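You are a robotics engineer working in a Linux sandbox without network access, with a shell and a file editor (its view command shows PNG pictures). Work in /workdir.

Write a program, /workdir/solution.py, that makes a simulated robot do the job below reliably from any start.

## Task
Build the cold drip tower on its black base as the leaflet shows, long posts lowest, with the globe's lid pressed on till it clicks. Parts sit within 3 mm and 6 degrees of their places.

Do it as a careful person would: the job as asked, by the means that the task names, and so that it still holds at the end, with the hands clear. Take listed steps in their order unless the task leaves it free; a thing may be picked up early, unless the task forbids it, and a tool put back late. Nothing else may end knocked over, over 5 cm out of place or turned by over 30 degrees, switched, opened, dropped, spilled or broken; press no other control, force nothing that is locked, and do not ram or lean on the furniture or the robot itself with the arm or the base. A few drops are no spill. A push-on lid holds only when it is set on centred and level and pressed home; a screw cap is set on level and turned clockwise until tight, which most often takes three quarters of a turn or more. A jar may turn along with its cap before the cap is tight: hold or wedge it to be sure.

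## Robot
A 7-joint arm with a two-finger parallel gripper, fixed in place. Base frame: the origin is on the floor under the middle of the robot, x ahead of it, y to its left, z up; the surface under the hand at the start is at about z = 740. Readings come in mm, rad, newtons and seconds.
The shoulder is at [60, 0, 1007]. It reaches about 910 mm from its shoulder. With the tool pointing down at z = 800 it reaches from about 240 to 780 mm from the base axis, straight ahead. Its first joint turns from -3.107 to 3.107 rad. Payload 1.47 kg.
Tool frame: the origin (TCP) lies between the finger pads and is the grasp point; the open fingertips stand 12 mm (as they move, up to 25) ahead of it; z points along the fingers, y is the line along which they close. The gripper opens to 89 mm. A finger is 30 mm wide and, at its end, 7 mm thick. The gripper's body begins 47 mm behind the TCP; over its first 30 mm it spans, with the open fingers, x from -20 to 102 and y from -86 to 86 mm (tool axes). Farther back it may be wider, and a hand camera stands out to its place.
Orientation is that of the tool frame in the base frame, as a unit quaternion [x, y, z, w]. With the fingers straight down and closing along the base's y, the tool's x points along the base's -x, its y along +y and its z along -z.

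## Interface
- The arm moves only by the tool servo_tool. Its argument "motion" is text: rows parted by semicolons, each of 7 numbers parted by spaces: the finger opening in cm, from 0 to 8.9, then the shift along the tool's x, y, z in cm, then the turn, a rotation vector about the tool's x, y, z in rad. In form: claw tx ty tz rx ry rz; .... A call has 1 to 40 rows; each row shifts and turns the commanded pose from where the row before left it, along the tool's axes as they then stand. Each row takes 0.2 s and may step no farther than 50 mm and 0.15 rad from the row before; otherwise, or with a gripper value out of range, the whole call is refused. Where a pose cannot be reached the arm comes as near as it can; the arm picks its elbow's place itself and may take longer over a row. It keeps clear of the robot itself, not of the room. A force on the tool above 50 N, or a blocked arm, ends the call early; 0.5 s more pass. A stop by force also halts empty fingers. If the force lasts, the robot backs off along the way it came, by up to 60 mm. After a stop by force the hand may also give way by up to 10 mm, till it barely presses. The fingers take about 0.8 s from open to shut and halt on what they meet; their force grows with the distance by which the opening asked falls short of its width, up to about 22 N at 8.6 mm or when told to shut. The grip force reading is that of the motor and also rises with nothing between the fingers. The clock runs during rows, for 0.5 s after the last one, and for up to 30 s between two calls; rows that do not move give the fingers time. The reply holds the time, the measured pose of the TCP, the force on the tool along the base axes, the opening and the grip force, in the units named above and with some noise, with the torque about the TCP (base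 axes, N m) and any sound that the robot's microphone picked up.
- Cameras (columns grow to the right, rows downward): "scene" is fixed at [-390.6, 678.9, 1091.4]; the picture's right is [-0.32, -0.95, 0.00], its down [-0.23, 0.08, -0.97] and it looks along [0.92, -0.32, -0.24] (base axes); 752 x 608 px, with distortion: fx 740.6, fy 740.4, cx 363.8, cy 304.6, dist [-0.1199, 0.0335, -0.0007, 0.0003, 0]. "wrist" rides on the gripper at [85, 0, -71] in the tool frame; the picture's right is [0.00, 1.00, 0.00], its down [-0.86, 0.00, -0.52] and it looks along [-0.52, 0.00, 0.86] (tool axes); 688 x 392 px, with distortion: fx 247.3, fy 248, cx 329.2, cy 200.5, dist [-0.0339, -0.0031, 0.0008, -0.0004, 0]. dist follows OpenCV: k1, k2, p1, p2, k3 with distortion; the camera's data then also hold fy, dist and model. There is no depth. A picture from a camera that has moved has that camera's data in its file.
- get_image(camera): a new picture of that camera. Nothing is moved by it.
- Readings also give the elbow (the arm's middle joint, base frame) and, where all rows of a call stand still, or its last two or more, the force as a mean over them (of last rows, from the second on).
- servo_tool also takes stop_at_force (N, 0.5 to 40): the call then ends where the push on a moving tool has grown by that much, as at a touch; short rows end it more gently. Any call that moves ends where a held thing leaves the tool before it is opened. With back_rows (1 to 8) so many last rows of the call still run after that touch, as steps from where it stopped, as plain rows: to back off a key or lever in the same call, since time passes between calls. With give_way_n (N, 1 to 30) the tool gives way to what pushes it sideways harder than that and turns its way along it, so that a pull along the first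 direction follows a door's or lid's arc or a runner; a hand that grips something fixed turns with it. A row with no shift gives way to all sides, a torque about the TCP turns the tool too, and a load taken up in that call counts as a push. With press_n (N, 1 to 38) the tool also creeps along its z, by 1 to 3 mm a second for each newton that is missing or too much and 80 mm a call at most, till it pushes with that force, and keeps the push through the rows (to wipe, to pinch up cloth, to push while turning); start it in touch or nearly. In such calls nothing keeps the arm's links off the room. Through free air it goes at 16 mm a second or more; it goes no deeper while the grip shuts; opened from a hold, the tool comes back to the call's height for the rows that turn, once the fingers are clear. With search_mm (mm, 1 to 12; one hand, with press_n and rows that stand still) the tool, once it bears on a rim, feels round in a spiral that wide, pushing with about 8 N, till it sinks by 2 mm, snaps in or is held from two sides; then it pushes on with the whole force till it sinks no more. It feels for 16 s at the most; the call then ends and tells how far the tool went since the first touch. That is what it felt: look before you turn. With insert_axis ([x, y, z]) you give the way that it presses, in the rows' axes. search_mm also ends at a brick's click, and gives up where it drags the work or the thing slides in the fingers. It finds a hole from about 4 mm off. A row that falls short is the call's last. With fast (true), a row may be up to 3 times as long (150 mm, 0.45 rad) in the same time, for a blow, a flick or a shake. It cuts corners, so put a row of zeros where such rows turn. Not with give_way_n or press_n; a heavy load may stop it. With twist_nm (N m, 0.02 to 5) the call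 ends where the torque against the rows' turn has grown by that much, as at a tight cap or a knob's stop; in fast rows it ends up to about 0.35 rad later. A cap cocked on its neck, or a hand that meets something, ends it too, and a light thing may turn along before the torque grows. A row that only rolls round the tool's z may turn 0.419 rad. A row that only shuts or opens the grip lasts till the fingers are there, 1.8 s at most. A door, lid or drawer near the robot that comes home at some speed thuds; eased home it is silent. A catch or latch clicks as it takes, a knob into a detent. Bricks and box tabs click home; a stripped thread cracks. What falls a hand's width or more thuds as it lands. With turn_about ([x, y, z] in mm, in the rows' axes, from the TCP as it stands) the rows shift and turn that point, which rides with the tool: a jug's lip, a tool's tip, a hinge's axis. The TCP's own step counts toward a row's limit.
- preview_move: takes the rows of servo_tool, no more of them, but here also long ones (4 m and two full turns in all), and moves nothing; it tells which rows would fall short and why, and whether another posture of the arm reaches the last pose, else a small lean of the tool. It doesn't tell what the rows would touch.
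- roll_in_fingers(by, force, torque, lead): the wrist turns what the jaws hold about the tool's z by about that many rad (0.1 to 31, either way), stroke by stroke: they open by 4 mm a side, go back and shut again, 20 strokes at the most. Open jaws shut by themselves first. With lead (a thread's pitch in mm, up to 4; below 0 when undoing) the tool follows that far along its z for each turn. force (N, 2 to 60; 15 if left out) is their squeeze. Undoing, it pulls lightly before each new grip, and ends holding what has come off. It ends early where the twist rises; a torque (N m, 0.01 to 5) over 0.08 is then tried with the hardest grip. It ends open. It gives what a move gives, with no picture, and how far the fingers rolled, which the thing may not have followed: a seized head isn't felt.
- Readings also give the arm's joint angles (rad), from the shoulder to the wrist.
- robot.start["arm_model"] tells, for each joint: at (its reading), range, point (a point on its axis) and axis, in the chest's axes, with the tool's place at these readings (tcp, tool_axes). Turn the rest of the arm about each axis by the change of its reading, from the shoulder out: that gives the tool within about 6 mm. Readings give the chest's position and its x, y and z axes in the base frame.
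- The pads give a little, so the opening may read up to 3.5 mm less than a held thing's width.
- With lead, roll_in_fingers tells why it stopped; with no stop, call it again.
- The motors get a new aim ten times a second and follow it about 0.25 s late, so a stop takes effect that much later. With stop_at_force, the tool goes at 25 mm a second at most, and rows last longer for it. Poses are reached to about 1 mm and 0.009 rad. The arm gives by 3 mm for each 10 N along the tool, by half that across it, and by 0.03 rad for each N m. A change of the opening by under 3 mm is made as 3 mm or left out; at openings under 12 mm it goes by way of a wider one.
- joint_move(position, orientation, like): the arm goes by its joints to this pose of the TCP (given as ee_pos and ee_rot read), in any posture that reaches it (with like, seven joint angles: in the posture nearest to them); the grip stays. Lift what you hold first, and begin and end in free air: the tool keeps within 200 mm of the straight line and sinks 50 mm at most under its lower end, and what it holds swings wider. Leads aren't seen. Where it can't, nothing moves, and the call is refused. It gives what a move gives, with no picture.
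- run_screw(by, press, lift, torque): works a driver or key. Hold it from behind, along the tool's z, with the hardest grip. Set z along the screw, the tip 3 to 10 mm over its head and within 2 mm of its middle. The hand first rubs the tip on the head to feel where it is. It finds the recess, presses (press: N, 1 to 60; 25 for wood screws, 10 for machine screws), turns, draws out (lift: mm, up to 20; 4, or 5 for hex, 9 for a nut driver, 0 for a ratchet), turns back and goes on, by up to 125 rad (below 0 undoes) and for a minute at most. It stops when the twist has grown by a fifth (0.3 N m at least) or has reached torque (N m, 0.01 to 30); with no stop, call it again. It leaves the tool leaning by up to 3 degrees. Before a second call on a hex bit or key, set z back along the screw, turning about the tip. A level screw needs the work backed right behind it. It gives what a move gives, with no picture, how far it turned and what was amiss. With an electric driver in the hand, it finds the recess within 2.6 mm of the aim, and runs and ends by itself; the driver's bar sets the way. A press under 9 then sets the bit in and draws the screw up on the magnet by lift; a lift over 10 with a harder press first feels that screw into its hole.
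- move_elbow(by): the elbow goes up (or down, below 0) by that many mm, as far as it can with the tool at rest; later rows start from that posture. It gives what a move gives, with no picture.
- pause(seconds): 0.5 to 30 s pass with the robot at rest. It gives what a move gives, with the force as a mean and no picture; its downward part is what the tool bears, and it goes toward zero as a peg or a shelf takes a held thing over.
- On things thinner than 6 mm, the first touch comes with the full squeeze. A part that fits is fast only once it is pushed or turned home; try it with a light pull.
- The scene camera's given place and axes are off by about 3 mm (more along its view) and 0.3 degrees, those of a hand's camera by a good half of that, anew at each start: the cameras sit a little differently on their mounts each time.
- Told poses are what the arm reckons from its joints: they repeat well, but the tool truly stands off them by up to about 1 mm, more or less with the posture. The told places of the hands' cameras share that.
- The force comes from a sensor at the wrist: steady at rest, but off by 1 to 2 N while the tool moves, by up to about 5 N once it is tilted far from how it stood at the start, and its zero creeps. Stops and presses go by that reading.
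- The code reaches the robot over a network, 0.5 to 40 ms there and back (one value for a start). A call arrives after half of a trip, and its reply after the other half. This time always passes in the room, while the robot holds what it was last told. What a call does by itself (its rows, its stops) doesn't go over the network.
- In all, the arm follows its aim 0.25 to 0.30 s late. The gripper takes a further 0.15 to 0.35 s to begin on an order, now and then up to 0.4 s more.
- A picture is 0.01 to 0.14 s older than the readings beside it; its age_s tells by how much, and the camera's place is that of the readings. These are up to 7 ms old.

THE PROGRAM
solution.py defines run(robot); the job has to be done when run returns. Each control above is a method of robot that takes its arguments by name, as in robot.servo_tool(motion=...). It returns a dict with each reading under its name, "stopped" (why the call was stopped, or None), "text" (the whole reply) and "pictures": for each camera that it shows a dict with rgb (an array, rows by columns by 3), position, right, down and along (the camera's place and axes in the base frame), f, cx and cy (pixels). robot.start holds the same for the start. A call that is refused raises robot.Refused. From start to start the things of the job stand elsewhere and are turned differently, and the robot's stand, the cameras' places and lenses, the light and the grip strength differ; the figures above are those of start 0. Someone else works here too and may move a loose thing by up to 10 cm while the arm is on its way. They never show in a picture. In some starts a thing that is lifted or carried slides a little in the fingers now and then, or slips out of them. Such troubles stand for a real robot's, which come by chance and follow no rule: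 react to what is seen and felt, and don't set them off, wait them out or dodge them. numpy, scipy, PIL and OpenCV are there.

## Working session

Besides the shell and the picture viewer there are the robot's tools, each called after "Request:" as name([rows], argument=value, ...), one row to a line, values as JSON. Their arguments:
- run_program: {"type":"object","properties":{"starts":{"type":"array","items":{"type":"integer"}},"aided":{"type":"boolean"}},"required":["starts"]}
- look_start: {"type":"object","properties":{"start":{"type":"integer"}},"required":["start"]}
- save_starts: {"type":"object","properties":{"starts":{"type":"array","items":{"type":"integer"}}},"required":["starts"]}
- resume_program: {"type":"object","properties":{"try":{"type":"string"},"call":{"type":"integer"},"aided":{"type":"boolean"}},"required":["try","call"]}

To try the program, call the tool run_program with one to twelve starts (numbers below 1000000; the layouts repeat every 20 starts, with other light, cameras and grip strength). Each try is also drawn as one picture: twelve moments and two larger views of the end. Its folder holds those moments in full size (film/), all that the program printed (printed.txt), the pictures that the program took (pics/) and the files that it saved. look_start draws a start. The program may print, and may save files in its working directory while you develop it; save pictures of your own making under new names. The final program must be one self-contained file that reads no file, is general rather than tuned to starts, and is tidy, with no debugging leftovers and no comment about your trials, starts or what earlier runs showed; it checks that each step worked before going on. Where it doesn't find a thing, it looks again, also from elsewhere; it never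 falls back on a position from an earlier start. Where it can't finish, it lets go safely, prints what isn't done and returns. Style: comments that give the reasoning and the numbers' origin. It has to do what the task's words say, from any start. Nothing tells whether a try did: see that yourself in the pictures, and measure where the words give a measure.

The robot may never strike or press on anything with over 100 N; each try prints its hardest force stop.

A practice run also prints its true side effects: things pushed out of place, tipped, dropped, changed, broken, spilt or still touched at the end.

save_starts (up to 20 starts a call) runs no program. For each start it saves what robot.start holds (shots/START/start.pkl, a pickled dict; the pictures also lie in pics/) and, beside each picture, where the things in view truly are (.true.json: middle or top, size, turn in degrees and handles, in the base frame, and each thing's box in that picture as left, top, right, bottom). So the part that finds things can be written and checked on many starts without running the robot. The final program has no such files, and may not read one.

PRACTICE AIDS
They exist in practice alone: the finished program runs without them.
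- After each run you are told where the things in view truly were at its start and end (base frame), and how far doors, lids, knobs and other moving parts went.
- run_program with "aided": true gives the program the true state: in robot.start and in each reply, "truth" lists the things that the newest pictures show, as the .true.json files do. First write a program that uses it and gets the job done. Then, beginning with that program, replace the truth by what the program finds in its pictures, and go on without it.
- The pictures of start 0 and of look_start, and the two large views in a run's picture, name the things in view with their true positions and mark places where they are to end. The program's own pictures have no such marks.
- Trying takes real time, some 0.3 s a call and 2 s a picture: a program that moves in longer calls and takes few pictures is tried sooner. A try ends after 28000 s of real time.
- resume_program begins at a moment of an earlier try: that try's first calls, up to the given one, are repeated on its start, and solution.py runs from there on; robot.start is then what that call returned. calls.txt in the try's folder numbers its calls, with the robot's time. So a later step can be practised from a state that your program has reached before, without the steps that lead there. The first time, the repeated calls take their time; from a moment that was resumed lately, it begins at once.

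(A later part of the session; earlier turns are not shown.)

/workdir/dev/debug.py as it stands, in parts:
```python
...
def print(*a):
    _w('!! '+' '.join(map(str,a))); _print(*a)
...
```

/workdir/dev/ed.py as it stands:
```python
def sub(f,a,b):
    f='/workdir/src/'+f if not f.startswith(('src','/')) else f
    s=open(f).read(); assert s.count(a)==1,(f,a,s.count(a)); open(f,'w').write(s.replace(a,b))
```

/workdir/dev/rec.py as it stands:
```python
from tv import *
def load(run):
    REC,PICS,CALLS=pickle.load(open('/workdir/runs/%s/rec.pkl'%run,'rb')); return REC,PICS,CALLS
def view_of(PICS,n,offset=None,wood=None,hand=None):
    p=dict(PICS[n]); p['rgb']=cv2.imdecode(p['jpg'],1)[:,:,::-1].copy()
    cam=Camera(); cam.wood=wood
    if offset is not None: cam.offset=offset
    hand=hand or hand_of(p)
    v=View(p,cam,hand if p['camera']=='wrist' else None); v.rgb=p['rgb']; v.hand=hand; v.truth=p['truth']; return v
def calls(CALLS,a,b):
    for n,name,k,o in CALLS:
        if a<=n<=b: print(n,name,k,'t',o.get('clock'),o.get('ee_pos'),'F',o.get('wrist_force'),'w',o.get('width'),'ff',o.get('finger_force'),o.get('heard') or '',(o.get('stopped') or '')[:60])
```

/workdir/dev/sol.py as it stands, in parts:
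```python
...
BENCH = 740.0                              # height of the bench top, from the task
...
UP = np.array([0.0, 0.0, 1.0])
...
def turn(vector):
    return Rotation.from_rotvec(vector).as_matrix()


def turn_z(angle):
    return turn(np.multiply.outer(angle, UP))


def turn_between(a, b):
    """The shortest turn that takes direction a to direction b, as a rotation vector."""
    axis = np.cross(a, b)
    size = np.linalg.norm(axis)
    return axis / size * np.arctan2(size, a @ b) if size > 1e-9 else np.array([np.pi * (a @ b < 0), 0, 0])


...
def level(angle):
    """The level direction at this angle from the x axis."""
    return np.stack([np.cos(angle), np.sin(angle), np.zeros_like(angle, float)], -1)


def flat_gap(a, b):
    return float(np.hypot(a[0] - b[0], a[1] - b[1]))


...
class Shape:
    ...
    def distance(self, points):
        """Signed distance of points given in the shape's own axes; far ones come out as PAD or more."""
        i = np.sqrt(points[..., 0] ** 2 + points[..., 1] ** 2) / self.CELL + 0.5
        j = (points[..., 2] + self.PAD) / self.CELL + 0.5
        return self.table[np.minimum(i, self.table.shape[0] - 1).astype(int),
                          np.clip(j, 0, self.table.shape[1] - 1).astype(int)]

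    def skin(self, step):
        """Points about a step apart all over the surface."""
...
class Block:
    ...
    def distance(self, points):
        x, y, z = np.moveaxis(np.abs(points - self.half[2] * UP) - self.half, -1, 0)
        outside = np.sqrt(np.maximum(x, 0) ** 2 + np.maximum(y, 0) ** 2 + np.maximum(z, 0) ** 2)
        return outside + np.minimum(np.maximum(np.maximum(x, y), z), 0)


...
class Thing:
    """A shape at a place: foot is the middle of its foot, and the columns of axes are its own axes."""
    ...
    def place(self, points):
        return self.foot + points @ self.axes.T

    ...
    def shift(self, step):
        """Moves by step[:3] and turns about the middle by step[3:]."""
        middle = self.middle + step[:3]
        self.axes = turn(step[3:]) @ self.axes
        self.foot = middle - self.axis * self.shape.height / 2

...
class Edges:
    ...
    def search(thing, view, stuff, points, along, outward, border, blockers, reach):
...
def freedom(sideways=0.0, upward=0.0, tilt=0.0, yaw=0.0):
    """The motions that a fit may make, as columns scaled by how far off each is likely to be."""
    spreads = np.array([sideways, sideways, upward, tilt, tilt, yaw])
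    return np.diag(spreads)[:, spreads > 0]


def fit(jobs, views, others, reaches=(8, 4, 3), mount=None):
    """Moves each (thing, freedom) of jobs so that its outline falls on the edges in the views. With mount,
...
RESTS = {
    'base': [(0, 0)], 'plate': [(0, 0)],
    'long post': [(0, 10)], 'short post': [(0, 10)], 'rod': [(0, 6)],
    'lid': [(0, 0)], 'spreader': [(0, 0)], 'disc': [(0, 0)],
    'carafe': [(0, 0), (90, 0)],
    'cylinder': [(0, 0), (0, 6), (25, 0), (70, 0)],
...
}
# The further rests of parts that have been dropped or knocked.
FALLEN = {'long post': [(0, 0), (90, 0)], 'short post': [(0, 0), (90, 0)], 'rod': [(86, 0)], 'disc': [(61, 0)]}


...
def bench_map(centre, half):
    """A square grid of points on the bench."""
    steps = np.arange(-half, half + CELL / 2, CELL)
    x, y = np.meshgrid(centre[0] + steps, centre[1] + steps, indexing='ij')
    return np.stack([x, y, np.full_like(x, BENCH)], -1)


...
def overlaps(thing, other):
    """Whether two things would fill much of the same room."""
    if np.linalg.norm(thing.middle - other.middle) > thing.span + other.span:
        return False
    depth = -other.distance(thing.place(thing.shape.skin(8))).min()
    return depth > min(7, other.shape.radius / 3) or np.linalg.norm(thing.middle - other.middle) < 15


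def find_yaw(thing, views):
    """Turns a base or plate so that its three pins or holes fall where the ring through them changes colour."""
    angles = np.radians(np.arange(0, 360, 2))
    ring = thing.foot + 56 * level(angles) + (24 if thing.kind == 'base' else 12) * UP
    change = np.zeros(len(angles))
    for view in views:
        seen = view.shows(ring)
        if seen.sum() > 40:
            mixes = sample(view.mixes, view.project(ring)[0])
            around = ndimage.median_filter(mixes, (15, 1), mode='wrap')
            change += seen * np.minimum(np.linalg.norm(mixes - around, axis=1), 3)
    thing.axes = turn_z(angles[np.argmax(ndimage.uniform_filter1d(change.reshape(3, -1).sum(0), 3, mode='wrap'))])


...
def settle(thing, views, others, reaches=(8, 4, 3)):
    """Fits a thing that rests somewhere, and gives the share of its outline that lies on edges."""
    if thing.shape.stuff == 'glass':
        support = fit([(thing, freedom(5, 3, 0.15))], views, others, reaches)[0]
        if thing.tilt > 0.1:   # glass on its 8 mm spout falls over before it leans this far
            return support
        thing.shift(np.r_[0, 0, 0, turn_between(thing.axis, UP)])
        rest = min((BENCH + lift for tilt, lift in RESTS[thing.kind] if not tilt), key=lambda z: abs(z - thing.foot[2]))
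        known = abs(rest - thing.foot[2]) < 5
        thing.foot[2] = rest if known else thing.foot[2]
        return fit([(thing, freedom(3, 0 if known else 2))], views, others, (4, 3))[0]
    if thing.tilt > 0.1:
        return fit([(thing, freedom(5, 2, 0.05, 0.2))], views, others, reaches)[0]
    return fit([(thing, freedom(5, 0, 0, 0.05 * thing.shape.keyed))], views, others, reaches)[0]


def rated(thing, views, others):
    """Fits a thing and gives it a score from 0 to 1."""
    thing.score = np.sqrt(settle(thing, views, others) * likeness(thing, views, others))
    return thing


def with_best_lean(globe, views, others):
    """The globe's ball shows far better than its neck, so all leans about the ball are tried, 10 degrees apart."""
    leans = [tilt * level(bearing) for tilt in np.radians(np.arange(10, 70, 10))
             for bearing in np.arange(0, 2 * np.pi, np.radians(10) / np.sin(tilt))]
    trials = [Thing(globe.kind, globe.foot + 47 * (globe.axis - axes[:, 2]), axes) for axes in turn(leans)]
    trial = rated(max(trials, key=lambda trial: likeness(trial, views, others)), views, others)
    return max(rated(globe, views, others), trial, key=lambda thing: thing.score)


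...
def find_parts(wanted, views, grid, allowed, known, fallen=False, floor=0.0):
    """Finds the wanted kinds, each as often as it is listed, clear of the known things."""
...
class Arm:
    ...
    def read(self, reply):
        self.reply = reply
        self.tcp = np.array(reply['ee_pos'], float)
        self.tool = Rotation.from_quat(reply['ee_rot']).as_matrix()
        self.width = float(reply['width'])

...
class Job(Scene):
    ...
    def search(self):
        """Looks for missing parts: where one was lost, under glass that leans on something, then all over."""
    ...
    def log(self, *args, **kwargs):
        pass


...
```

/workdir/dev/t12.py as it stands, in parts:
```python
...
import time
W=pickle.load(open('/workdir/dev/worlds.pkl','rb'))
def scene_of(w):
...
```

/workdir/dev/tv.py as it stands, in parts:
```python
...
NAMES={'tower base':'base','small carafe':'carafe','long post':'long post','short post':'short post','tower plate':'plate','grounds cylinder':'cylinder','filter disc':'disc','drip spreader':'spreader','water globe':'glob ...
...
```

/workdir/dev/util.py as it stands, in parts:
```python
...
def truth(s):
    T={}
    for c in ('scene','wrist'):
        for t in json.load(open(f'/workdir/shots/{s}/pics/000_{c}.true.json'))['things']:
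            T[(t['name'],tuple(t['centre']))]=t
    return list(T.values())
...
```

View /tmp/v/a.png

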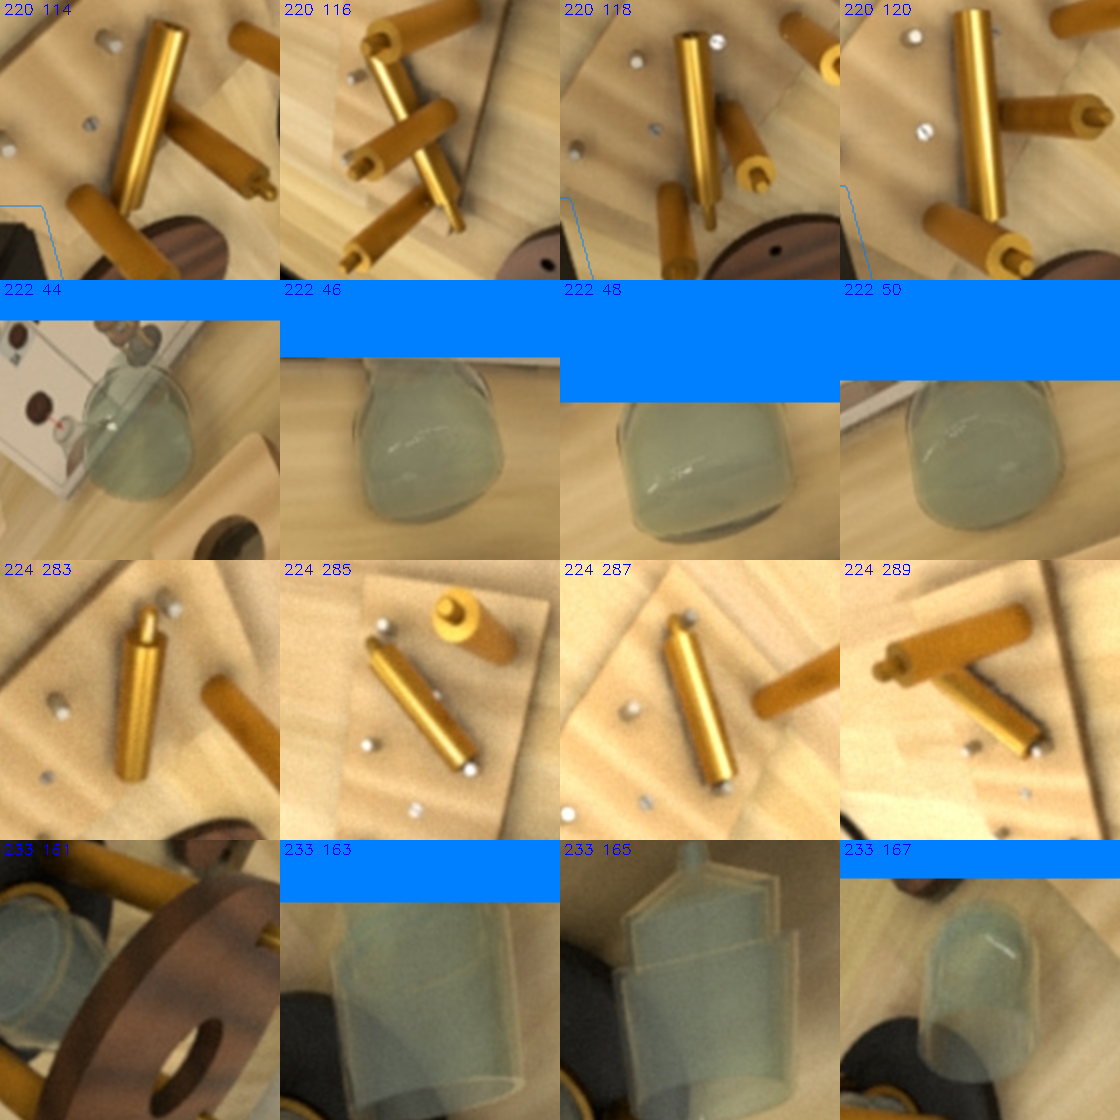

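View /tmp/v/b.png

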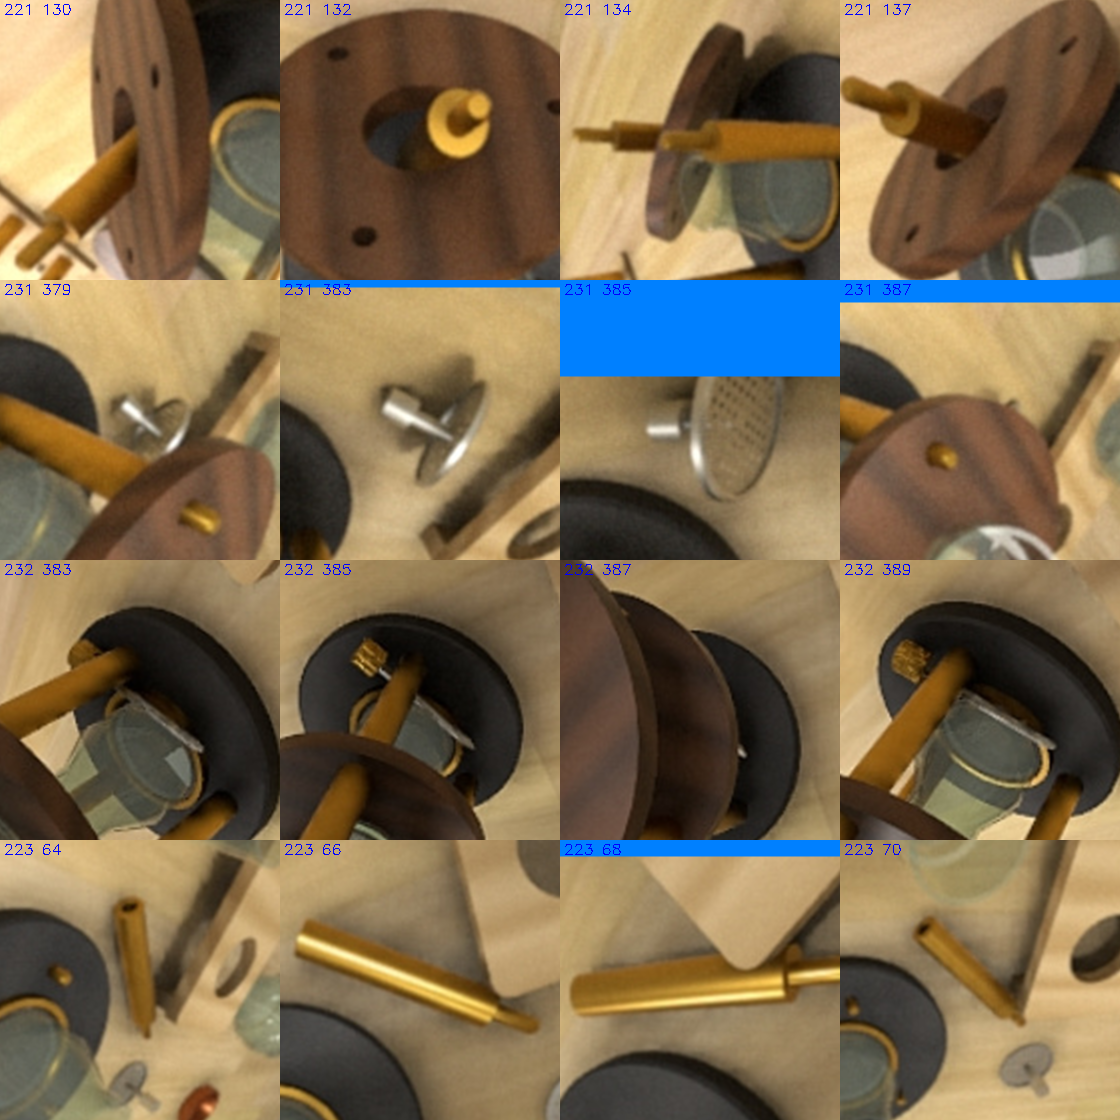

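```bash
cd /workdir; cat dev/t19.py; python3 - <<'EOF'
import sys; sys.path.insert(0,'dev')
from rec import *
R,P,C=load('020_start223')
for n,name,k,o in C:
    if 62<=n<=82 and name!='get_image': print(n,name,k,o.get('ee_pos'),o.get('joint angles'),o.get('elbow'),(o.get('stopped') or '')[:150])
R,P,C=load('020_start233'); calls(C,176,182)
EOF
```

```text
from rec import *
R,P,C=load(sys.argv[1]); calls(C,int(sys.argv[2]),int(sys.argv[3]))
62 servo_tool {'motion': 21} [450.3, 243.1, 882.9] [1.162, 0.094, -0.616, 2.206, 0.075, 0.864, -0.031] [116.0, 52.2, 1295.0] 
63 servo_tool {'motion': 18} [351.9, 305.9, 895.0] [1.473, 0.066, -0.339, 2.286, -0.782, 1.119, 0.375] [84.0, 67.1, 1296.0] 
65 servo_tool {'motion': 20} [439.2, 195.5, 931.2] [1.265, -0.26, -0.855, 2.374, 0.044, 0.831, 0.017] [85.0, -52.1, 1299.1] 
67 servo_tool {'motion': 14} [461.8, 127.8, 895.1] [1.241, 0.206, -1.312, 2.272, 0.951, 1.265, -0.482] [131.9, 53.0, 1291.0] 
69 servo_tool {'motion': 21} [472.8, 326.1, 984.9] [1.501, 0.651, -1.077, 1.417, 0.309, 1.604, -0.353] [120.1, 193.9, 1225.0] 
71 servo_tool {'motion': 21} [405.4, 111.5, 909.9] [2.035, 0.278, -2.162, 2.456, 0.937, 1.33, -0.513] [76.0, 66.0, 1296.9] 
73 servo_tool {'motion': 14} [388.4, 164.1, 935.8] [2.539, 0.581, -2.295, 2.499, 0.759, 1.131, -0.545] [-25.9, 107.1, 1270.9] 
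75 servo_tool {'motion': 13} [452.2, 146.5, 923.1] [2.337, -0.281, -2.155, 2.016, 0.271, 1.337, 0.117] [167.0, -47.9, 1280.1] 
77 servo_tool {'motion': 23} [315.7, 460.3, 924.6] [3.061, -1.002, -1.599, 1.738, -0.838, 1.435, 0.595] [311.0, 33.0, 1163.9] 
78 move_elbow {'by': 300} [315.9, 460.0, 924.5] [3.063, -0.97, -1.62, 1.742, -0.808, 1.415, 0.579] [307.1, 33.1, 1170.1] 
79 servo_tool {'motion': 11} [315.9, 460.0, 924.6] [3.061, -0.972, -1.62, 1.742, -0.808, 1.415, 0.579] [307.1, 33.1, 1170.1] 
80 move_elbow {'by': 300} [315.9, 460.0, 924.6] [3.061, -0.972, -1.62, 1.742, -0.808, 1.415, 0.579] [307.1, 33.1, 1170.1] 
81 servo_tool {'motion': 11} [315.0, 460.9, 924.5] [3.067, -0.97, -1.621, 1.74, -0.808, 1.415, 0.581] [307.0, 33.9, 1169.8] 
82 move_elbow {'by': 300} [314.9, 460.9, 924.5] [3.067, -0.97, -1.621, 1.74, -0.808, 1.415, 0.581] [307.0, 33.9, 1169.8] 
176 servo_tool {'motion': 15} t 376.1 [532.3, 138.3, 816.1] F [0.5, 0.0, 0.1] w 73.9 ff 0.2  
177 get_image {'camera': 'wrist'} t None None F None w None ff None  
178 servo_tool {'motion': 1} t 376.9 [534.7, 146.5, 810.1] F [0.2, 0.6, 0.2] w 73.9 ff 0.0  
179 servo_tool {'motion': 7, 'stop_at_force': 6} t 379.4 [544.8, 178.0, 787.5] F [-0.2, 0.3, 0.9] w 73.7 ff 0.0  stopped in row 7: the force on the tool changed by as much a
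180 servo_tool {'motion': 2} t 380.4 [545.0, 177.5, 787.5] F [-0.1, 0.3, 0.7] w 73.7 ff 0.1  
181 servo_tool {'motion': 6} t 382.1 [532.2, 134.1, 818.7] F [-0.1, 0.0, -0.3] w 73.9 ff 0.2  
182 servo_tool {'motion': 12} t 385.1 [562.5, 78.5, 901.7] F [0.0, -0.1, 0.1] w 88.9 ff 0.2  
```

```bash
cd /workdir; grep -n "found.*post" runs/020_start220/log.txt | cut -c1-110 | head -9; echo; awk '/DROP cylinder/{f=1} f' runs/020_start226/log.txt | grep -v "touch\|tower" | cut -c1-175 | head -34; echo ======; awk '/DROP cylinder/{f=1} f' runs/020_start231/log.txt | grep -v "tower" | cut -c1-175 | head -48
```

```text
1:  30 found long post score 0.71 at [113.9 545.3 809.5] ERR[-0.1  0.3  0.5] tilt 0/0
2:  30 found long post score 0.69 at [198.3 630.5 809.5] ERR[-0.7  0.5  0.5] tilt 0/0
3:  30 found short post score 0.69 at [198.5 545.4 791. ] ERR[-0.5  0.4  0. ] tilt 0/0
4:  30 found long post score 0.67 at [156.1 587.9 809.5] ERR[ 0.1 -0.1  0.5] tilt 0/0
5:  30 found short post score 0.67 at [155.9 503.3 791. ] ERR[-0.1  0.3  0. ] tilt 0/0
6:  30 found short post score 0.66 at [240.7 588.3 791. ] ERR[-0.3  0.3  0. ] tilt 0/0
53:  120 found long post score 0.49 at [241.4 587.9 809.5] ERR[61.4 50.9 50.5] tilt 0/90
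64:  158 found long post score 0.49 at [477.2  34.2 799.5] ERR[  34.2 -327.8  -15.5] tilt 0/0
68:  173 found long post score 0.50 at [478.1  36.3 799.5] ERR[  35.1 -325.7  -15.5] tilt 0/0

DROP cylinder at row 2 tcp [609.2, -27.2, 993.3]
!! Setback: the cylinder slipped out of the fingers while on the way
  156 found cylinder score 0.58 at [668.1  14.4 768.8] ERR[0.1 0.4 0.8] tilt 71/70
  163 checked plate seated 0.76 astray 0.79 ERR[-0.1 -0.5  0. ] tilt 0/0 yaw 0.4 TRIAL ERR[-0.1  0.2  0.4] tilt 0/0 yaw 0.3
163 plan cylinder cost 2.23 polar [612.    0.1 784.1  -0.7   0.    1.3] opening 73.70 aside None cam [ 1.3 -0.4  3.8] t 326.40 cpu 50.38
  165 seen cylinder there 0.50 ERR[-0.1  0.3  1.3] tilt 70/70
  171 gripped cylinder  F[-0.7 -0.3  0.3] w54.1
  173 hold cylinder slide 0.00 swing 0.00 there 0.58 ERR[ 0.7 -0.4  1.4] tilt 70/70 TRIAL ERR[ 0.6 -0.6  1.8] tilt 70/70
  175 hold cylinder slide 0.00 swing -3.00 there 0.55 ERR[-0.9  0.5 -0.2] tilt 0/1 TRIAL ERR[-1.6  1.3 -0.4] tilt 3/1
!! Setback: the cylinder did not go into its place
  210 hold cylinder slide 0.00 swing -3.00 there 0.50 ERR[-1.   1.7  0.1] tilt 0/2 TRIAL ERR[-1.6  2.3 -0.7] tilt 3/2
!! Setback: the cylinder did not go into its place
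  328 hold cylinder slide -4.00 swing 0.00 there 0.37 ERR[-1.4 -1.  -1.5] tilt 0/6 TRIAL ERR[-1.4 -1.   2.5] tilt 0/6
!! Setback: the cylinder did not go into its place
  435 hold cylinder slide 0.00 swing -6.00 there 0.48 ERR[-1.6  1.7  3.5] tilt 0/6 TRIAL ERR[-3.6  3.2  3.4] tilt 6/6
!! Setback: the cylinder did not go into its place
  540 hold cylinder slide 0.00 swing 0.00 there 0.36 ERR[-4.4 -1.1  2. ] tilt 0/12 TRIAL ERR[-4.4 -1.1  1.9] tilt 0/12
!! Setback: the cylinder did not go into its place
  657 hold cylinder slide 2.00 swing 0.00 there 0.45 ERR[-2.5  2.5  5.4] tilt 0/12 TRIAL ERR[-2.2  2.2  4.5] tilt 0/12
!! Setback: the cylinder did not go into its place
  768 hold cylinder slide 0.00 swing 9.00 there 0.34 ERR[-3.4 -1.5  4.5] tilt 0/12 TRIAL ERR[ 0.2 -0.7  4.7] tilt 9/12
776 plan cylinder cost 0.40 polar [577.6  -0.3 820.5   0.    0.    0. ] opening 73.70 aside None cam [ 1.3 -0.4  3.8] t 1267.80 cpu 63.88
  778 seen cylinder there 0.31 ERR[-0.3 -0.5  0. ] tilt 0/0
  782 gripped cylinder  F[0.  0.5 0.5] w53.6
  784 hold cylinder slide 0.00 swing 0.00 there 0.53 ERR[-0.9 -0.6 -0.1] tilt 0/0 TRIAL ERR[-0.9 -0.6 -0.1] tilt 0/0
  786 hold cylinder slide 0.00 swing 0.00 there 0.50 ERR[-0.2 -0.2  0. ] tilt 0/0 TRIAL ERR[-0.2 -0.2  0. ] tilt 0/0
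  794 checked cylinder seated 0.36 astray 0.36 ERR[-0.1  0.1  0. ] tilt 0/0 TRIAL ERR[ 0.1 -0.   0.1] tilt 0/0
794 plan disc cost 3.07 polar [539.8  -0.7 791.7   0.    0.   -0. ] opening 31.70 aside None cam [ 1.  -0.4  3.8] t 1301.70 cpu 65.36
  796 seen disc there 0.73 ERR[-0.5  0.6  0.5] tilt 0/0
  801 gripped disc  F[0.1 0.1 0.5] w12.0
  803 hold disc slide 0.00 swing 0.00 there 0.59 ERR[-0.8  0.1  0.5] tilt 0/0 TRIAL ERR[-0.8  0.1  0.5] tilt 0/0
  805 hold disc slide 0.00 swing 0.00 there 0.50 ERR[-0.5  0.2  0.3] tilt 0/0 TRIAL ERR[-0.5  0.2  0.3] tilt 0/0
  811 checked disc seated 0.44 astray 0.44 ERR[-0.4  0.1  0.5] tilt 0/0 TRIAL ERR[0.  0.1 1.7] tilt 1/0
811 plan spreader cost 2.30 polar [730.6  -0.6 769.    0.   -0.3   0.1] opening 75.80 aside None cam [ 0.9 -0.4  3.8] t 1333.80 cpu 66.37
======
DROP cylinder at row 7 tcp [489.8, 332.4, 993.7]
!! Setback: the cylinder slipped out of the fingers while on the way
  215 checked plate seated 0.74 astray 0.76 ERR[-0.2  0.6 -0. ] tilt 0/0 yaw -0.4 TRIAL ERR[0.2 0.2 0. ] tilt 1/0 yaw 0.0
  231 found short post score 0.68 at [198.8 617.2 791. ] ERR[-0.2  1.2  0. ] tilt 0/0
  231 found short post score 0.66 at [156.3 574.9 791. ] ERR[0.3 1.9 0. ] tilt 0/0
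  231 found cylinder score 0.56 at [707.4 312.6 768.3] ERR[0.4 1.6 0.3] tilt 70/71
231 plan cylinder cost 9.29 polar [746.1   0.4 791.1  -0.   -0.3  -0.1] opening 73.70 aside [552.  263.1 746. ] cam [-0.3  0.1 -4.6] t 472.30 cpu 72.96
  233 seen cylinder there 0.52 ERR[0.2 1.  0.8] tilt 71/71
  237 gripped cylinder  F[0.8 0.9 0.1] w54.1
    STOP 238 stopped in row 6: the held thing left the tool; the commanded pose is now the measured one
!! Setback: the cylinder slipped out of the fingers while lifting it
  247 found cylinder score 0.53 at [704.9 310.4 771.5] ERR[-0.1  1.4  0.5] tilt 36/37
  254 checked plate seated 0.72 astray 0.73 ERR[ 0.2  0.3 -0. ] tilt 0/0 yaw -0.4 TRIAL ERR[ 0.1  0.  -0.1] tilt 0/0 yaw -0.4
254 plan cylinder cost 2.73 polar [733.    0.4 805.1   0.1  -0.2  -0.1] opening 73.70 aside None cam [-0.3  0.1 -4.6] t 518.40 cpu 80.30
  256 seen cylinder there 0.49 ERR[0.  1.4 0.5] tilt 37/37
  261 gripped cylinder  F[0.4 1.4 2.6] w53.8
    STOP 262 stopped in row 6: the held thing left the tool; the commanded pose is now the measured one
!! Setback: the cylinder slipped out of the fingers while lifting it
  270 found cylinder score 0.40 at [751.9 326.6 766.9] ERR[ 3.9  2.6 -0.1] tilt 73/90
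  276 checked plate seated 0.75 astray 0.75 ERR[ 0.6 -0.1 -0. ] tilt 0/0 yaw -0.4 TRIAL ERR[ 0.4  0.1 -0.2] tilt 0/0 yaw -0.3
276 plan cylinder cost 10.95 polar [789.1   0.4 786.9   0.4  -0.4  -0.3] opening 73.70 aside [552.  263.1 746. ] cam [-0.3  0.1 -4.6] t 567.30 cpu 83.32
  278 seen cylinder there 0.34 ERR[ 3.8  2.5 -0.2] tilt 73/90
  281 gripped cylinder  F[ 0.8  1.4 -0.3] w54.1
  283 hold cylinder slide 0.00 swing -3.00 there 0.41 ERR[ 3.8  2.7 -0.5] tilt 73/90 TRIAL ERR[ 3.5  2.5 -0.1] tilt 75/90
  285 hold cylinder slide 6.00 swing 0.00 there 0.40 ERR[-2.3  0.8  4.1] tilt 0/19 TRIAL ERR[-2.6  2.3 -2.3] tilt 2/19
  290 touch cylinder left [-0.  -0.8 11.5] F[0.5 0.9 0.3] w54.1
  293 touch cylinder left [ 0.   0.2 11.9] F[0.6 1.2 0.4] w54.1
  298 touch cylinder left [-0.4  0.2 11.4] F[ 1.4  1.5 -0.1] w53.8
  302 touch cylinder left [ 0.  -0.6 12.2] F[1.  1.3 0.5] w53.8
  305 touch cylinder left [-0.3 -0.3 10.8] F[1.2 1.8 0.8] w53.8
  306 touch cylinder left [-1.1 -0.9 10.1] F[1.1 1.9 0.9] w53.8
!! Setback: the cylinder did not go into its place
  309 hold cylinder slide 0.00 swing 0.00 there 0.43 ERR[-3.6  1.4 -3.6] tilt 0/22 TRIAL ERR[-3.5  1.3 -3.2] tilt 1/22
  314 touch cylinder left [ 0.7  0.2 12.2] F[0.7 0.8 0.8] w53.8
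  320 touch cylinder left [-0.2  0.8 12.4] F[0.7 1.  0.5] w53.8
  326 touch cylinder left [ 0.4 -0.6 11.5] F[0.7 1.  0.6] w53.8
  332 touch cylinder left [ 0.1 -0.1 12.7] F[0.  0.9 0.4] w53.1
  338 touch cylinder left [ 0.   0.7 11.6] F[1.  1.  0.5] w53.1
  344 touch cylinder left [-0.4  0.3 12. ] F[0.9 0.5 0.6] w53.1
  350 touch cylinder left [ 0.7  0.3 11.3] F[0.6 0.6 0.8] w53.1
  354 touch cylinder left [-0.1  0.  12.1] F[0.5 1.1 1. ] w53.1
  358 touch cylinder left [-1.   1.  10.9] F[0.5 0.8 0.4] w53.1
  359 touch cylinder left [-0.2 -0.9 10.7] F[0.3 1.4 0.1] w53.1
  362 checked cylinder seated 0.26 astray 0.40 ERR[  3.6  -2.1 -11. ] tilt 0/37 TRIAL ERR[-0.  -0.7 -9.6] tilt 3/37
  369 checked cylinder seated 0.30 astray 0.39 ERR[  3.2  -1.8 -11. ] tilt 0/37 TRIAL ERR[ 1.3  1.4 -8.5] tilt 4/37
369 plan disc cost 4.40 polar [658.2   0.6 791.7   0.    0.    1.6] opening 25.70 aside None cam [-0.5  0.1 -4.6] t 723.20 cpu 90.37
  371 seen disc there 0.59 ERR[0.6 0.1 0.5] tilt 0/0
  374 gripped disc  F[0.7 1.  0.4] w12.2
```

```bash
cd /workdir; cat > dev/t23.py <<'EOF'
from rec import *
import glob
for run in sorted(glob.glob('/workdir/runs/017_*')+glob.glob('/workdir/runs/020_*')):
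    run=run.split('/')[-1]; R,P,C=load(run)
    J=np.array([o['joint angles']+[np.arctan2(o['ee_pos'][1],o['ee_pos'][0]-60)] for n,name,k,o in C if o.get('joint angles')])
    d=J[:,0]-J[:,7]
    sl=[(n,(o['stopped'] or '')[:18],k['motion'],o['ee_pos']) for n,name,k,o in C if 'left the tool' in str(o.get('stopped'))]
    print(run,'j1 max %.2f'%J[:,0].max(),'j1-b',np.percentile(d,[0,50,95,100]).round(2),'j2 min %.2f'%J[:,1].min(),'j3',np.percentile(J[:,2],[0,50,100]).round(2))
EOF
cd dev; python3 t23.py
```

```text
017_start26 j1 max 3.07 j1-b [-0.26  1.68  2.6   2.91] j2 min -1.12 j3 [-2.89 -1.57  0.42]
017_start28 j1 max 1.25 j1-b [-0.74 -0.31  0.09  0.66] j2 min -0.73 j3 [-0.48  0.33  0.71]
017_start30 j1 max 1.71 j1-b [-0.7  -0.09  0.29  0.42] j2 min -0.72 j3 [-0.5   0.11  0.7 ]
017_start35 j1 max 0.94 j1-b [-0.59 -0.16  0.23  0.49] j2 min -0.74 j3 [-0.55  0.15  0.64]
017_start43 j1 max 0.91 j1-b [-1.01 -0.4  -0.06  0.06] j2 min -0.82 j3 [-0.07  0.34  1.1 ]
017_start44 j1 max 1.73 j1-b [-0.81  0.45  0.79  0.86] j2 min -0.70 j3 [-0.86 -0.51  1.02]
017_start45 j1 max 1.37 j1-b [-0.83 -0.09  0.2   1.31] j2 min -0.84 j3 [-0.85  0.09  0.8 ]
017_start47 j1 max 1.61 j1-b [-0.92 -0.14  0.46  1.27] j2 min -0.72 j3 [-1.25  0.17  0.86]
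017_start50 j1 max 1.54 j1-b [-0.72 -0.15  0.23  0.34] j2 min -0.70 j3 [-0.39  0.2   0.71]
017_start53 j1 max 1.28 j1-b [-1.67 -0.69  0.02  0.96] j2 min -0.76 j3 [-1.09  0.74  1.75]
017_start54 j1 max 1.45 j1-b [-0.67 -0.17  0.24  0.37] j2 min -0.72 j3 [-0.35  0.18  0.67]
017_start58 j1 max 1.08 j1-b [-0.65 -0.06  0.11  0.27] j2 min -0.71 j3 [-0.33  0.07  0.61]
020_start220 j1 max 1.91 j1-b [-0.51  0.39  1.03  1.34] j2 min -0.87 j3 [-1.33 -0.51  0.52]
020_start221 j1 max 1.57 j1-b [-1.13 -0.48  0.    0.84] j2 min -0.84 j3 [-1.07  0.48  1.39]
020_start222 j1 max 1.52 j1-b [-0.89 -0.02  0.79  1.38] j2 min -0.89 j3 [-0.98  0.    0.66]
020_start223 j1 max 3.07 j1-b [-0.36  0.54  2.    2.08] j2 min -1.00 j3 [-2.3  -0.48  0.36]
020_start224 j1 max 1.54 j1-b [-2.34 -0.01  0.62  1.38] j2 min -0.71 j3 [-1.28 -0.01  2.27]
020_start225 j1 max 0.82 j1-b [-1.41  0.1   0.45  0.82] j2 min -1.00 j3 [-0.73 -0.13  0.78]
020_start226 j1 max 0.77 j1-b [-2.94 -1.    0.3   0.77] j2 min -1.14 j3 [-1.27  1.13  2.84]
020_start231 j1 max 1.66 j1-b [-1.45 -0.31  0.12  0.38] j2 min -0.82 j3 [-0.35  0.32  1.34]
020_start232 j1 max 1.56 j1-b [-0.91 -0.17  0.21  0.86] j2 min -1.03 j3 [-1.28  0.18  0.87]
020_start233 j1 max 1.29 j1-b [-2.76 -0.32  0.93  0.99] j2 min -0.82 j3 [-1.18  0.37  2.75]
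020_start234 j1 max 1.22 j1-b [-0.98 -0.27  0.41  0.89] j2 min -0.74 j3 [-0.92  0.27  1.1 ]
020_start235 j1 max 1.15 j1-b [-0.95 -0.07  0.31  0.84] j2 min -0.93 j3 [-0.61  0.07  0.92]
```

```bash
cd /workdir; cat > dev/drops.py <<'EOF'
# the look-again after each drop, as offline cases
from rec import *
import glob,re,os
def cases(pattern):
    for run in sorted(glob.glob('/workdir/runs/'+pattern)):
        if not os.path.exists(run+'/rec.pkl'): continue
        run=run.split('/')[-1]; L=open('/workdir/runs/%s/log.txt'%run).read()
        kinds=re.findall(r'Setback: the (.*) slipped out',L)
        if not kinds: continue
        R,P,C=load(run)
        ends=[]; last=0
        for l in L.splitlines():
            t=l.split()
            if t and t[0].isdigit(): last=int(t[0])
            if 'slipped out' in l: ends.append(last)
        for kind,n in zip(kinds,ends):
            r=[r for r in R if r['pic']<=n][-1]
            ks=[k for k in sorted(P) if k>n][:7]
            views=[view_of(P,k,r['offset'],r['wood']) for k in ks]
            known=[Thing(*t) for t in r['things']]
            hand=[o for m,_,_,o in C if m>n and 'ee_pos' in o][0]
            tr=[t for v in views for t in (v.truth['things'] if isinstance(v.truth,dict) else v.truth or []) if NAMES.get(t['name'])==kind and not any(k.kind==kind and np.linalg.norm(k.middle-t['centre'])<8 for k in known)]
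            yield run,kind,ks,views,known,np.r_[hand['ee_pos'][:2],760],(tr[-1] if tr else None)
if __name__=='__main__':
    import time
    for run,kind,ks,views,known,point,t in cases(sys.argv[1]):
        if len(sys.argv)>2 and not re.search(sys.argv[2],kind): continue
        grid=bench_map(point,200); t0=time.time()
        f=find_parts([kind],views[:4],grid,np.ones(grid.shape[:2],bool),known,True)
        print(run,ks[0],kind,'true',t and (t['centre'],t['tilt']),'moved %.0f'%flat_gap(point,t['centre']) if t else '','|',*['%.2f err %s tilt %.0f'%(x.score,(x.middle-(t['centre'] if t else 0)).round(),np.degrees(x.tilt)) for x in f],'%.0fs'%(time.time()-t0),flush=True)
EOF
cd dev; python3 drops.py '020_*'; python3 t19.py 020_start231 236 238;  python3 t19.py 020_start231 260 262
```

```text
020_start220 40 carafe true ([761.0, 29.0, 771.0], 106) moved 103 | 0.52 err [-1.  0.  0.] tilt 99 0s
020_start220 114 long post true ([180.0, 537.0, 759.0], 90) moved 82 | 0.50 err [61. 51. 50.] tilt 0 0s
020_start221 71 long post true ([121.0, 623.0, 809.0], 0) moved 1 | 0.73 err [-1.  0.  0.] tilt 0 0s
020_start221 130 plate true ([402.0, 383.0, 796.0], 47) moved 54 | 0s
020_start222 44 carafe true ([723.0, 394.0, 771.0], 106) moved 105 | 0.56 err [1. 4. 2.] tilt 101 0s
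020_start223 64 long post true ([517.0, 182.0, 749.0], 90) moved 90 | 0.77 err [-1.  1. -0.] tilt 90 0s
020_start224 153 plate true ([506.0, 477.0, 746.0], 0) moved 107 | 0.70 err [-0.  1.  0.] tilt 0 0s
020_start224 215 disc true ([587.0, -92.0, 757.0], 0) moved 73 | 0.57 err [-1.  1.  0.] tilt 0 0s
020_start224 283 short post true ([264.0, 519.0, 759.0], 90) moved 45 | 0.40 err [ -6.  13. -11.] tilt 90 0s
020_start225 148 spreader true ([606.0, -390.0, 748.0], 0) moved 60 | 0.80 err [ 0. -0.  0.] tilt 0 0s
020_start226 39 carafe true ([587.0, -256.0, 777.0], 0) moved 91 | 0.57 err [ 0. -1.  0.] tilt 0 0s
020_start226 150 cylinder true ([668.0, 14.0, 768.0], 70) moved 72 | 0.56 err [-0.  0.  1.] tilt 70 1s
020_start226 889 plate true ([454.0, 218.0, 746.0], 0) moved 37 | 0.76 err [-1. -0.  0.] tilt 0 0s
020_start226 930 globe true ([349.0, -165.0, 788.0], 0) moved 1 | 0.61 err [-0.  0.  0.] tilt 0 2s
020_start226 969 lid true ([376.0, -15.0, 749.0], 0) moved 121 | 0.62 err [0. 1. 0.] tilt 0 0s
020_start231 39 globe true ([486.0, 505.0, 800.0], 0) moved 93 | 0.57 err [-0.  1.  1.] tilt 0 2s
020_start231 164 plate true ([480.0, 568.0, 746.0], 0) moved 45 | 0.74 err [-0.  0.  0.] tilt 0 0s
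020_start231 203 cylinder true ([707.0, 311.0, 768.0], 71) moved 218 | 1s
020_start231 240 cylinder true None  | 1s
020_start231 264 cylinder true ([748.0, 324.0, 767.0], 90) moved 26 | 0.40 err [4. 4. 1.] tilt 72 1s
020_start231 379 disc true ([490.0, 357.0, 754.0], 119) moved 116 | 0s
020_start232 47 globe true ([645.0, 164.0, 783.0], 20) moved 85 | 0.63 err [ 0. -1. -0.] tilt 20 2s
020_start232 280 globe true ([801.0, -89.0, 783.0], 20) moved 305 | 1s
020_start232 335 lid true ([564.0, 30.0, 749.0], 0) moved 12 | 0.73 err [-0.  0.  0.] tilt 0 0s
020_start232 383 rod true ([457.0, 303.0, 764.0], 89) moved 33 | 0s
020_start233 124 plate true ([480.0, 563.0, 746.0], 0) moved 104 | 0.75 err [ 2. -0.  0.] tilt 0 0s
020_start233 161 cylinder true ([575.0, 198.0, 768.0], 70) moved 112 | 0.52 err [ 0. -0.  1.] tilt 70 1s
020_start234 107 plate true ([451.0, 508.0, 746.0], 0) moved 65 | 0.76 err [-0. -1.  0.] tilt 0 0s
020_start234 160 disc true ([401.0, 66.0, 757.0], 0) moved 31 | 0.54 err [-1. -0.  0.] tilt 0 0s
020_start234 310 lid true ([500.0, 105.0, 749.0], 0) moved 12 | 0.70 err [-1.  0.  0.] tilt 0 0s
020_start235 102 plate true ([644.0, 269.0, 746.0], 0) moved 32 | 0.76 err [ 0. -1.  0.] tilt 0 0s
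020_start235 139 cylinder true ([142.0, 139.0, 73.0], 90) moved 342 | 1s
236 servo_tool {'motion': 2} t 484.2 [733.7, 321.0, 792.0] F [0.7, 0.8, -0.1] w 73.9 ff 0.2  
237 servo_tool {'motion': 2} t 486.3 [733.7, 321.0, 792.1] F [0.8, 0.9, 0.1] w 54.1 ff 27.6  
238 servo_tool {'motion': 6} t 487.9 [733.7, 320.7, 832.4] F [0.7, 1.3, -0.7] w 3.8 ff 2.3  stopped in row 6: the held thing left the tool; the commande
260 servo_tool {'motion': 2} t 534.0 [723.9, 313.2, 805.2] F [0.4, 1.5, 0.1] w 73.9 ff 0.2  
261 servo_tool {'motion': 2} t 536.1 [723.9, 313.7, 805.7] F [0.4, 1.4, 2.6] w 53.8 ff 28.0  
262 servo_tool {'motion': 6} t 537.6 [723.8, 313.3, 845.5] F [0.1, 0.8, -0.1] w 41.3 ff 1.3  stopped in row 6: the held thing left the tool; the commande
```

```bash
cd /workdir; cp -r src dev/src_018; cat > /tmp/e1.py <<'EOF'
import sys; sys.path.insert(0,'/workdir/dev')
from ed import sub
F='30_find.py'
sub(F,"""# The further rests of parts that have been dropped or knocked.
FALLEN = {'long post': [(0, 0), (90, 0)], 'short post': [(0, 0), (90, 0)], 'rod': [(86, 0)], 'disc': [(61, 0)]}
""","""# The further rests of parts that have been dropped or knocked: on their sides, leaning on an edge, or on top of
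# the posts' board or a plate (10 and 12 mm high) or the rack (34 mm).
FALLEN = {
    'plate': [(20, 0), (45, 0), (70, 0)],
    'long post': [(0, 0), (90, 0), (90, 11), (70, 0), (110, 0)],
    'short post': [(0, 0), (90, 0), (90, 11), (70, 0), (110, 0)],
    'rod': [(86, 0), (86, 11)],
    'lid': [(0, 11), (0, 34), (30, 0)], 'spreader': [(0, 11), (0, 34), (30, 0)], 'disc': [(0, 11), (0, 34), (119, 0)],
    'carafe': [(106, 0)], 'cylinder': [(90, 0)],
}
""")
sub(F,"""    depth = -other.distance(thing.place(thing.shape.skin(8))).min()
""","""    points = thing.shape.skin(8)
    if thing.shape.radius < 10:   # all the skin of a post can lie on that of another
        points = np.r_[points, points * [0, 0, 1]]
    depth = -other.distance(thing.place(points)).min()
""")
sub(F,"""    ring = thing.foot + 56 * level(angles) + (24 if thing.kind == 'base' else 12) * UP
""","""    ring = thing.place(56 * level(angles) + (24 if thing.kind == 'base' else 12) * UP)
""")
sub(F,"""    thing.axes = turn_z(angles[np.argmax(ndimage.uniform_filter1d(change.reshape(3, -1).sum(0), 3, mode='wrap'))])
""","""    change = ndimage.uniform_filter1d(change.reshape(3, -1).sum(0), 3, mode='wrap')
    thing.axes = thing.axes @ turn_z(angles[np.argmax(change)])
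""")
sub(F,"""    if thing.shape.stuff == 'glass':
        support = fit([(thing, freedom(5, 3, 0.15))], views, others, reaches)[0]
        if thing.tilt > 0.1:   # glass on its 8 mm spout falls over before it leans this far
            return support
        thing.shift(np.r_[0, 0, 0, turn_between(thing.axis, UP)])
        rest = min((BENCH + lift for tilt, lift in RESTS[thing.kind] if not tilt), key=lambda z: abs(z - thing.foot[2]))
        known = abs(rest - thing.foot[2]) < 5
        thing.foot[2] = rest if known else thing.foot[2]
        return fit([(thing, freedom(3, 0 if known else 2))], views, others, (4, 3))[0]
    if thing.tilt > 0.1:
        return fit([(thing, freedom(5, 2, 0.05, 0.2))], views, others, reaches)[0]
    return fit([(thing, freedom(5, 0, 0, 0.05 * thing.shape.keyed))], views, others, reaches)[0]
""","""    heights = BENCH + np.array([0] + [lift for tilt, lift in RESTS[thing.kind] if not tilt])
    yaw = 0.05 * thing.shape.keyed
    if thing.shape.stuff != 'glass' and thing.tilt < 0.1 and np.abs(heights - thing.foot[2]).min() < 0.5:
        return fit([(thing, freedom(5, 0, 0, yaw))], views, others, reaches)[0]
    support = fit([(thing, freedom(5, 3, 0.15, 0.2))], views, others, reaches)[0]
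    if thing.tilt > 0.1:   # glass on its 8 mm spout falls over before it leans this far
        return support
    thing.shift(np.r_[0, 0, 0, turn_between(thing.axis, UP)])
    rest = heights[np.argmin(np.abs(heights - thing.foot[2]))]
    known = abs(rest - thing.foot[2]) < 5
    thing.foot[2] = rest if known else thing.foot[2]
    return fit([(thing, freedom(3, 0 if known else 2, 0, yaw))], views, others, (4, 3))[0]
""")
sub(F,'''def with_best_lean(globe, views, others):
    """The globe's ball shows far better than its neck, so all leans about the ball are tried, 10 degrees apart."""
''','''def with_best_lean(glass, views, others):
    """The bulk of the globe or the cylinder, round a point 47 mm up, shows far better than the way it leans.
    So all leans about that point are tried, 10 degrees apart."""
''')
sub(F,"""    trials = [Thing(globe.kind, globe.foot + 47 * (globe.axis - axes[:, 2]), axes) for axes in turn(leans)]
""","""    trials = [Thing(glass.kind, glass.foot + 47 * (glass.axis - axes[:, 2]), axes) for axes in turn(leans)]
""")
sub(F,"max(rated(globe, views, others), trial,","max(rated(glass, views, others), trial,")
EOF
python3 /tmp/e1.py; cat src/[0-9]*.py > dev/sol.py; cd dev; python3 drops.py '020_*' | cut -c5-; python3 drops.py '01[3-7]_*' | cut -c1-
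```

```text
start220 40 carafe true ([761.0, 29.0, 771.0], 106) moved 103 | 0.59 err [0. 0. 0.] tilt 107 1s
start220 114 long post true ([180.0, 537.0, 759.0], 90) moved 82 | 0.63 err [ 2. 23.  1.] tilt 90 1s
start221 71 long post true ([121.0, 623.0, 809.0], 0) moved 1 | 0.73 err [-1.  0.  0.] tilt 0 1s
start221 130 plate true ([402.0, 383.0, 796.0], 47) moved 54 | 0.35 err [-210.   18.  -26.] tilt 12 1s
start222 44 carafe true ([723.0, 394.0, 771.0], 106) moved 105 | 0.58 err [1. 2. 1.] tilt 107 0s
start223 64 long post true ([517.0, 182.0, 749.0], 90) moved 90 | 0.77 err [-1.  1. -0.] tilt 90 1s
start224 153 plate true ([506.0, 477.0, 746.0], 0) moved 107 | 0.70 err [-0.  1.  0.] tilt 0 0s
start224 215 disc true ([587.0, -92.0, 757.0], 0) moved 73 | 0.57 err [-1.  1.  0.] tilt 0 0s
start224 283 short post true ([264.0, 519.0, 759.0], 90) moved 45 | 0.58 err [-2.  8.  0.] tilt 90 1s
start225 148 spreader true ([606.0, -390.0, 748.0], 0) moved 60 | 0.80 err [ 0. -0.  0.] tilt 0 0s
start226 39 carafe true ([587.0, -256.0, 777.0], 0) moved 91 | 0.57 err [ 0. -1.  0.] tilt 0 1s
start226 150 cylinder true ([668.0, 14.0, 768.0], 70) moved 72 | 0.56 err [0. 0. 1.] tilt 70 1s
start226 889 plate true ([454.0, 218.0, 746.0], 0) moved 37 | 0.76 err [-1. -0.  0.] tilt 0 0s
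start226 930 globe true ([349.0, -165.0, 788.0], 0) moved 1 | 0.61 err [-0.  0.  0.] tilt 0 2s
start226 969 lid true ([376.0, -15.0, 749.0], 0) moved 121 | 0.62 err [0. 1. 0.] tilt 0 0s
start231 39 globe true ([486.0, 505.0, 800.0], 0) moved 93 | 0.56 err [-0.  1.  1.] tilt 0 2s
start231 164 plate true ([480.0, 568.0, 746.0], 0) moved 45 | 0.74 err [-0.  0.  0.] tilt 0 0s
start231 203 cylinder true ([707.0, 311.0, 768.0], 71) moved 218 | 1s
start231 240 cylinder true None  | 1s
start231 264 cylinder true ([748.0, 324.0, 767.0], 90) moved 26 | 0.52 err [ 0.  1. -0.] tilt 89 1s
start231 379 disc true ([490.0, 357.0, 754.0], 119) moved 116 | 0s
start232 47 globe true ([645.0, 164.0, 783.0], 20) moved 85 | 0.63 err [ 0. -1. -0.] tilt 20 2s
start232 280 globe true ([801.0, -89.0, 783.0], 20) moved 305 | 0s
start232 335 lid true ([564.0, 30.0, 749.0], 0) moved 12 | 0.73 err [-0.  0.  0.] tilt 0 1s
start232 383 rod true ([457.0, 303.0, 764.0], 89) moved 33 | 0s
start233 124 plate true ([480.0, 563.0, 746.0], 0) moved 104 | 0.75 err [ 2. -0.  0.] tilt 0 0s
start233 161 cylinder true ([575.0, 198.0, 768.0], 70) moved 112 | 0.52 err [ 0. -0.  1.] tilt 70 1s
start234 107 plate true ([451.0, 508.0, 746.0], 0) moved 65 | 0.76 err [-0. -1.  0.] tilt 0 0s
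start234 160 disc true ([401.0, 66.0, 757.0], 0) moved 31 | 0.54 err [-1. -0.  0.] tilt 0 1s
start234 310 lid true ([500.0, 105.0, 749.0], 0) moved 12 | 0.70 err [-1.  0.  0.] tilt 0 1s
start235 102 plate true ([644.0, 269.0, 746.0], 0) moved 32 | 0.76 err [ 0. -1.  0.] tilt 0 0s
start235 139 cylinder true ([142.0, 139.0, 73.0], 90) moved 342 | 1s
014_start13 186 spreader true None  | 0s
014_start2 274 short post true ([308.0, 564.0, 781.0], 0) moved 62 | 0.65 err [0. 1. 0.] tilt 0 1s
014_start3 285 rod true ([780.0, 94.0, 746.0], 85) moved 73 | 0.60 err [-2. -2.  1.] tilt 88 0s
014_start4 65 carafe true None  | 0s
015_start26 152 spreader true ([640.0, -469.0, 748.0], 0) moved 51 | 0.79 err [-1.  0.  0.] tilt 0 0s
017_start26 188 short post true ([466.0, 345.0, 791.0], 0) moved 2 | 0.75 err [-2.  0.  0.] tilt 0 0s
017_start44 69 long post true ([184.0, 474.0, 809.0], 0) moved 31 | 0.79 err [-1.  0.  0.] tilt 0 0s
```

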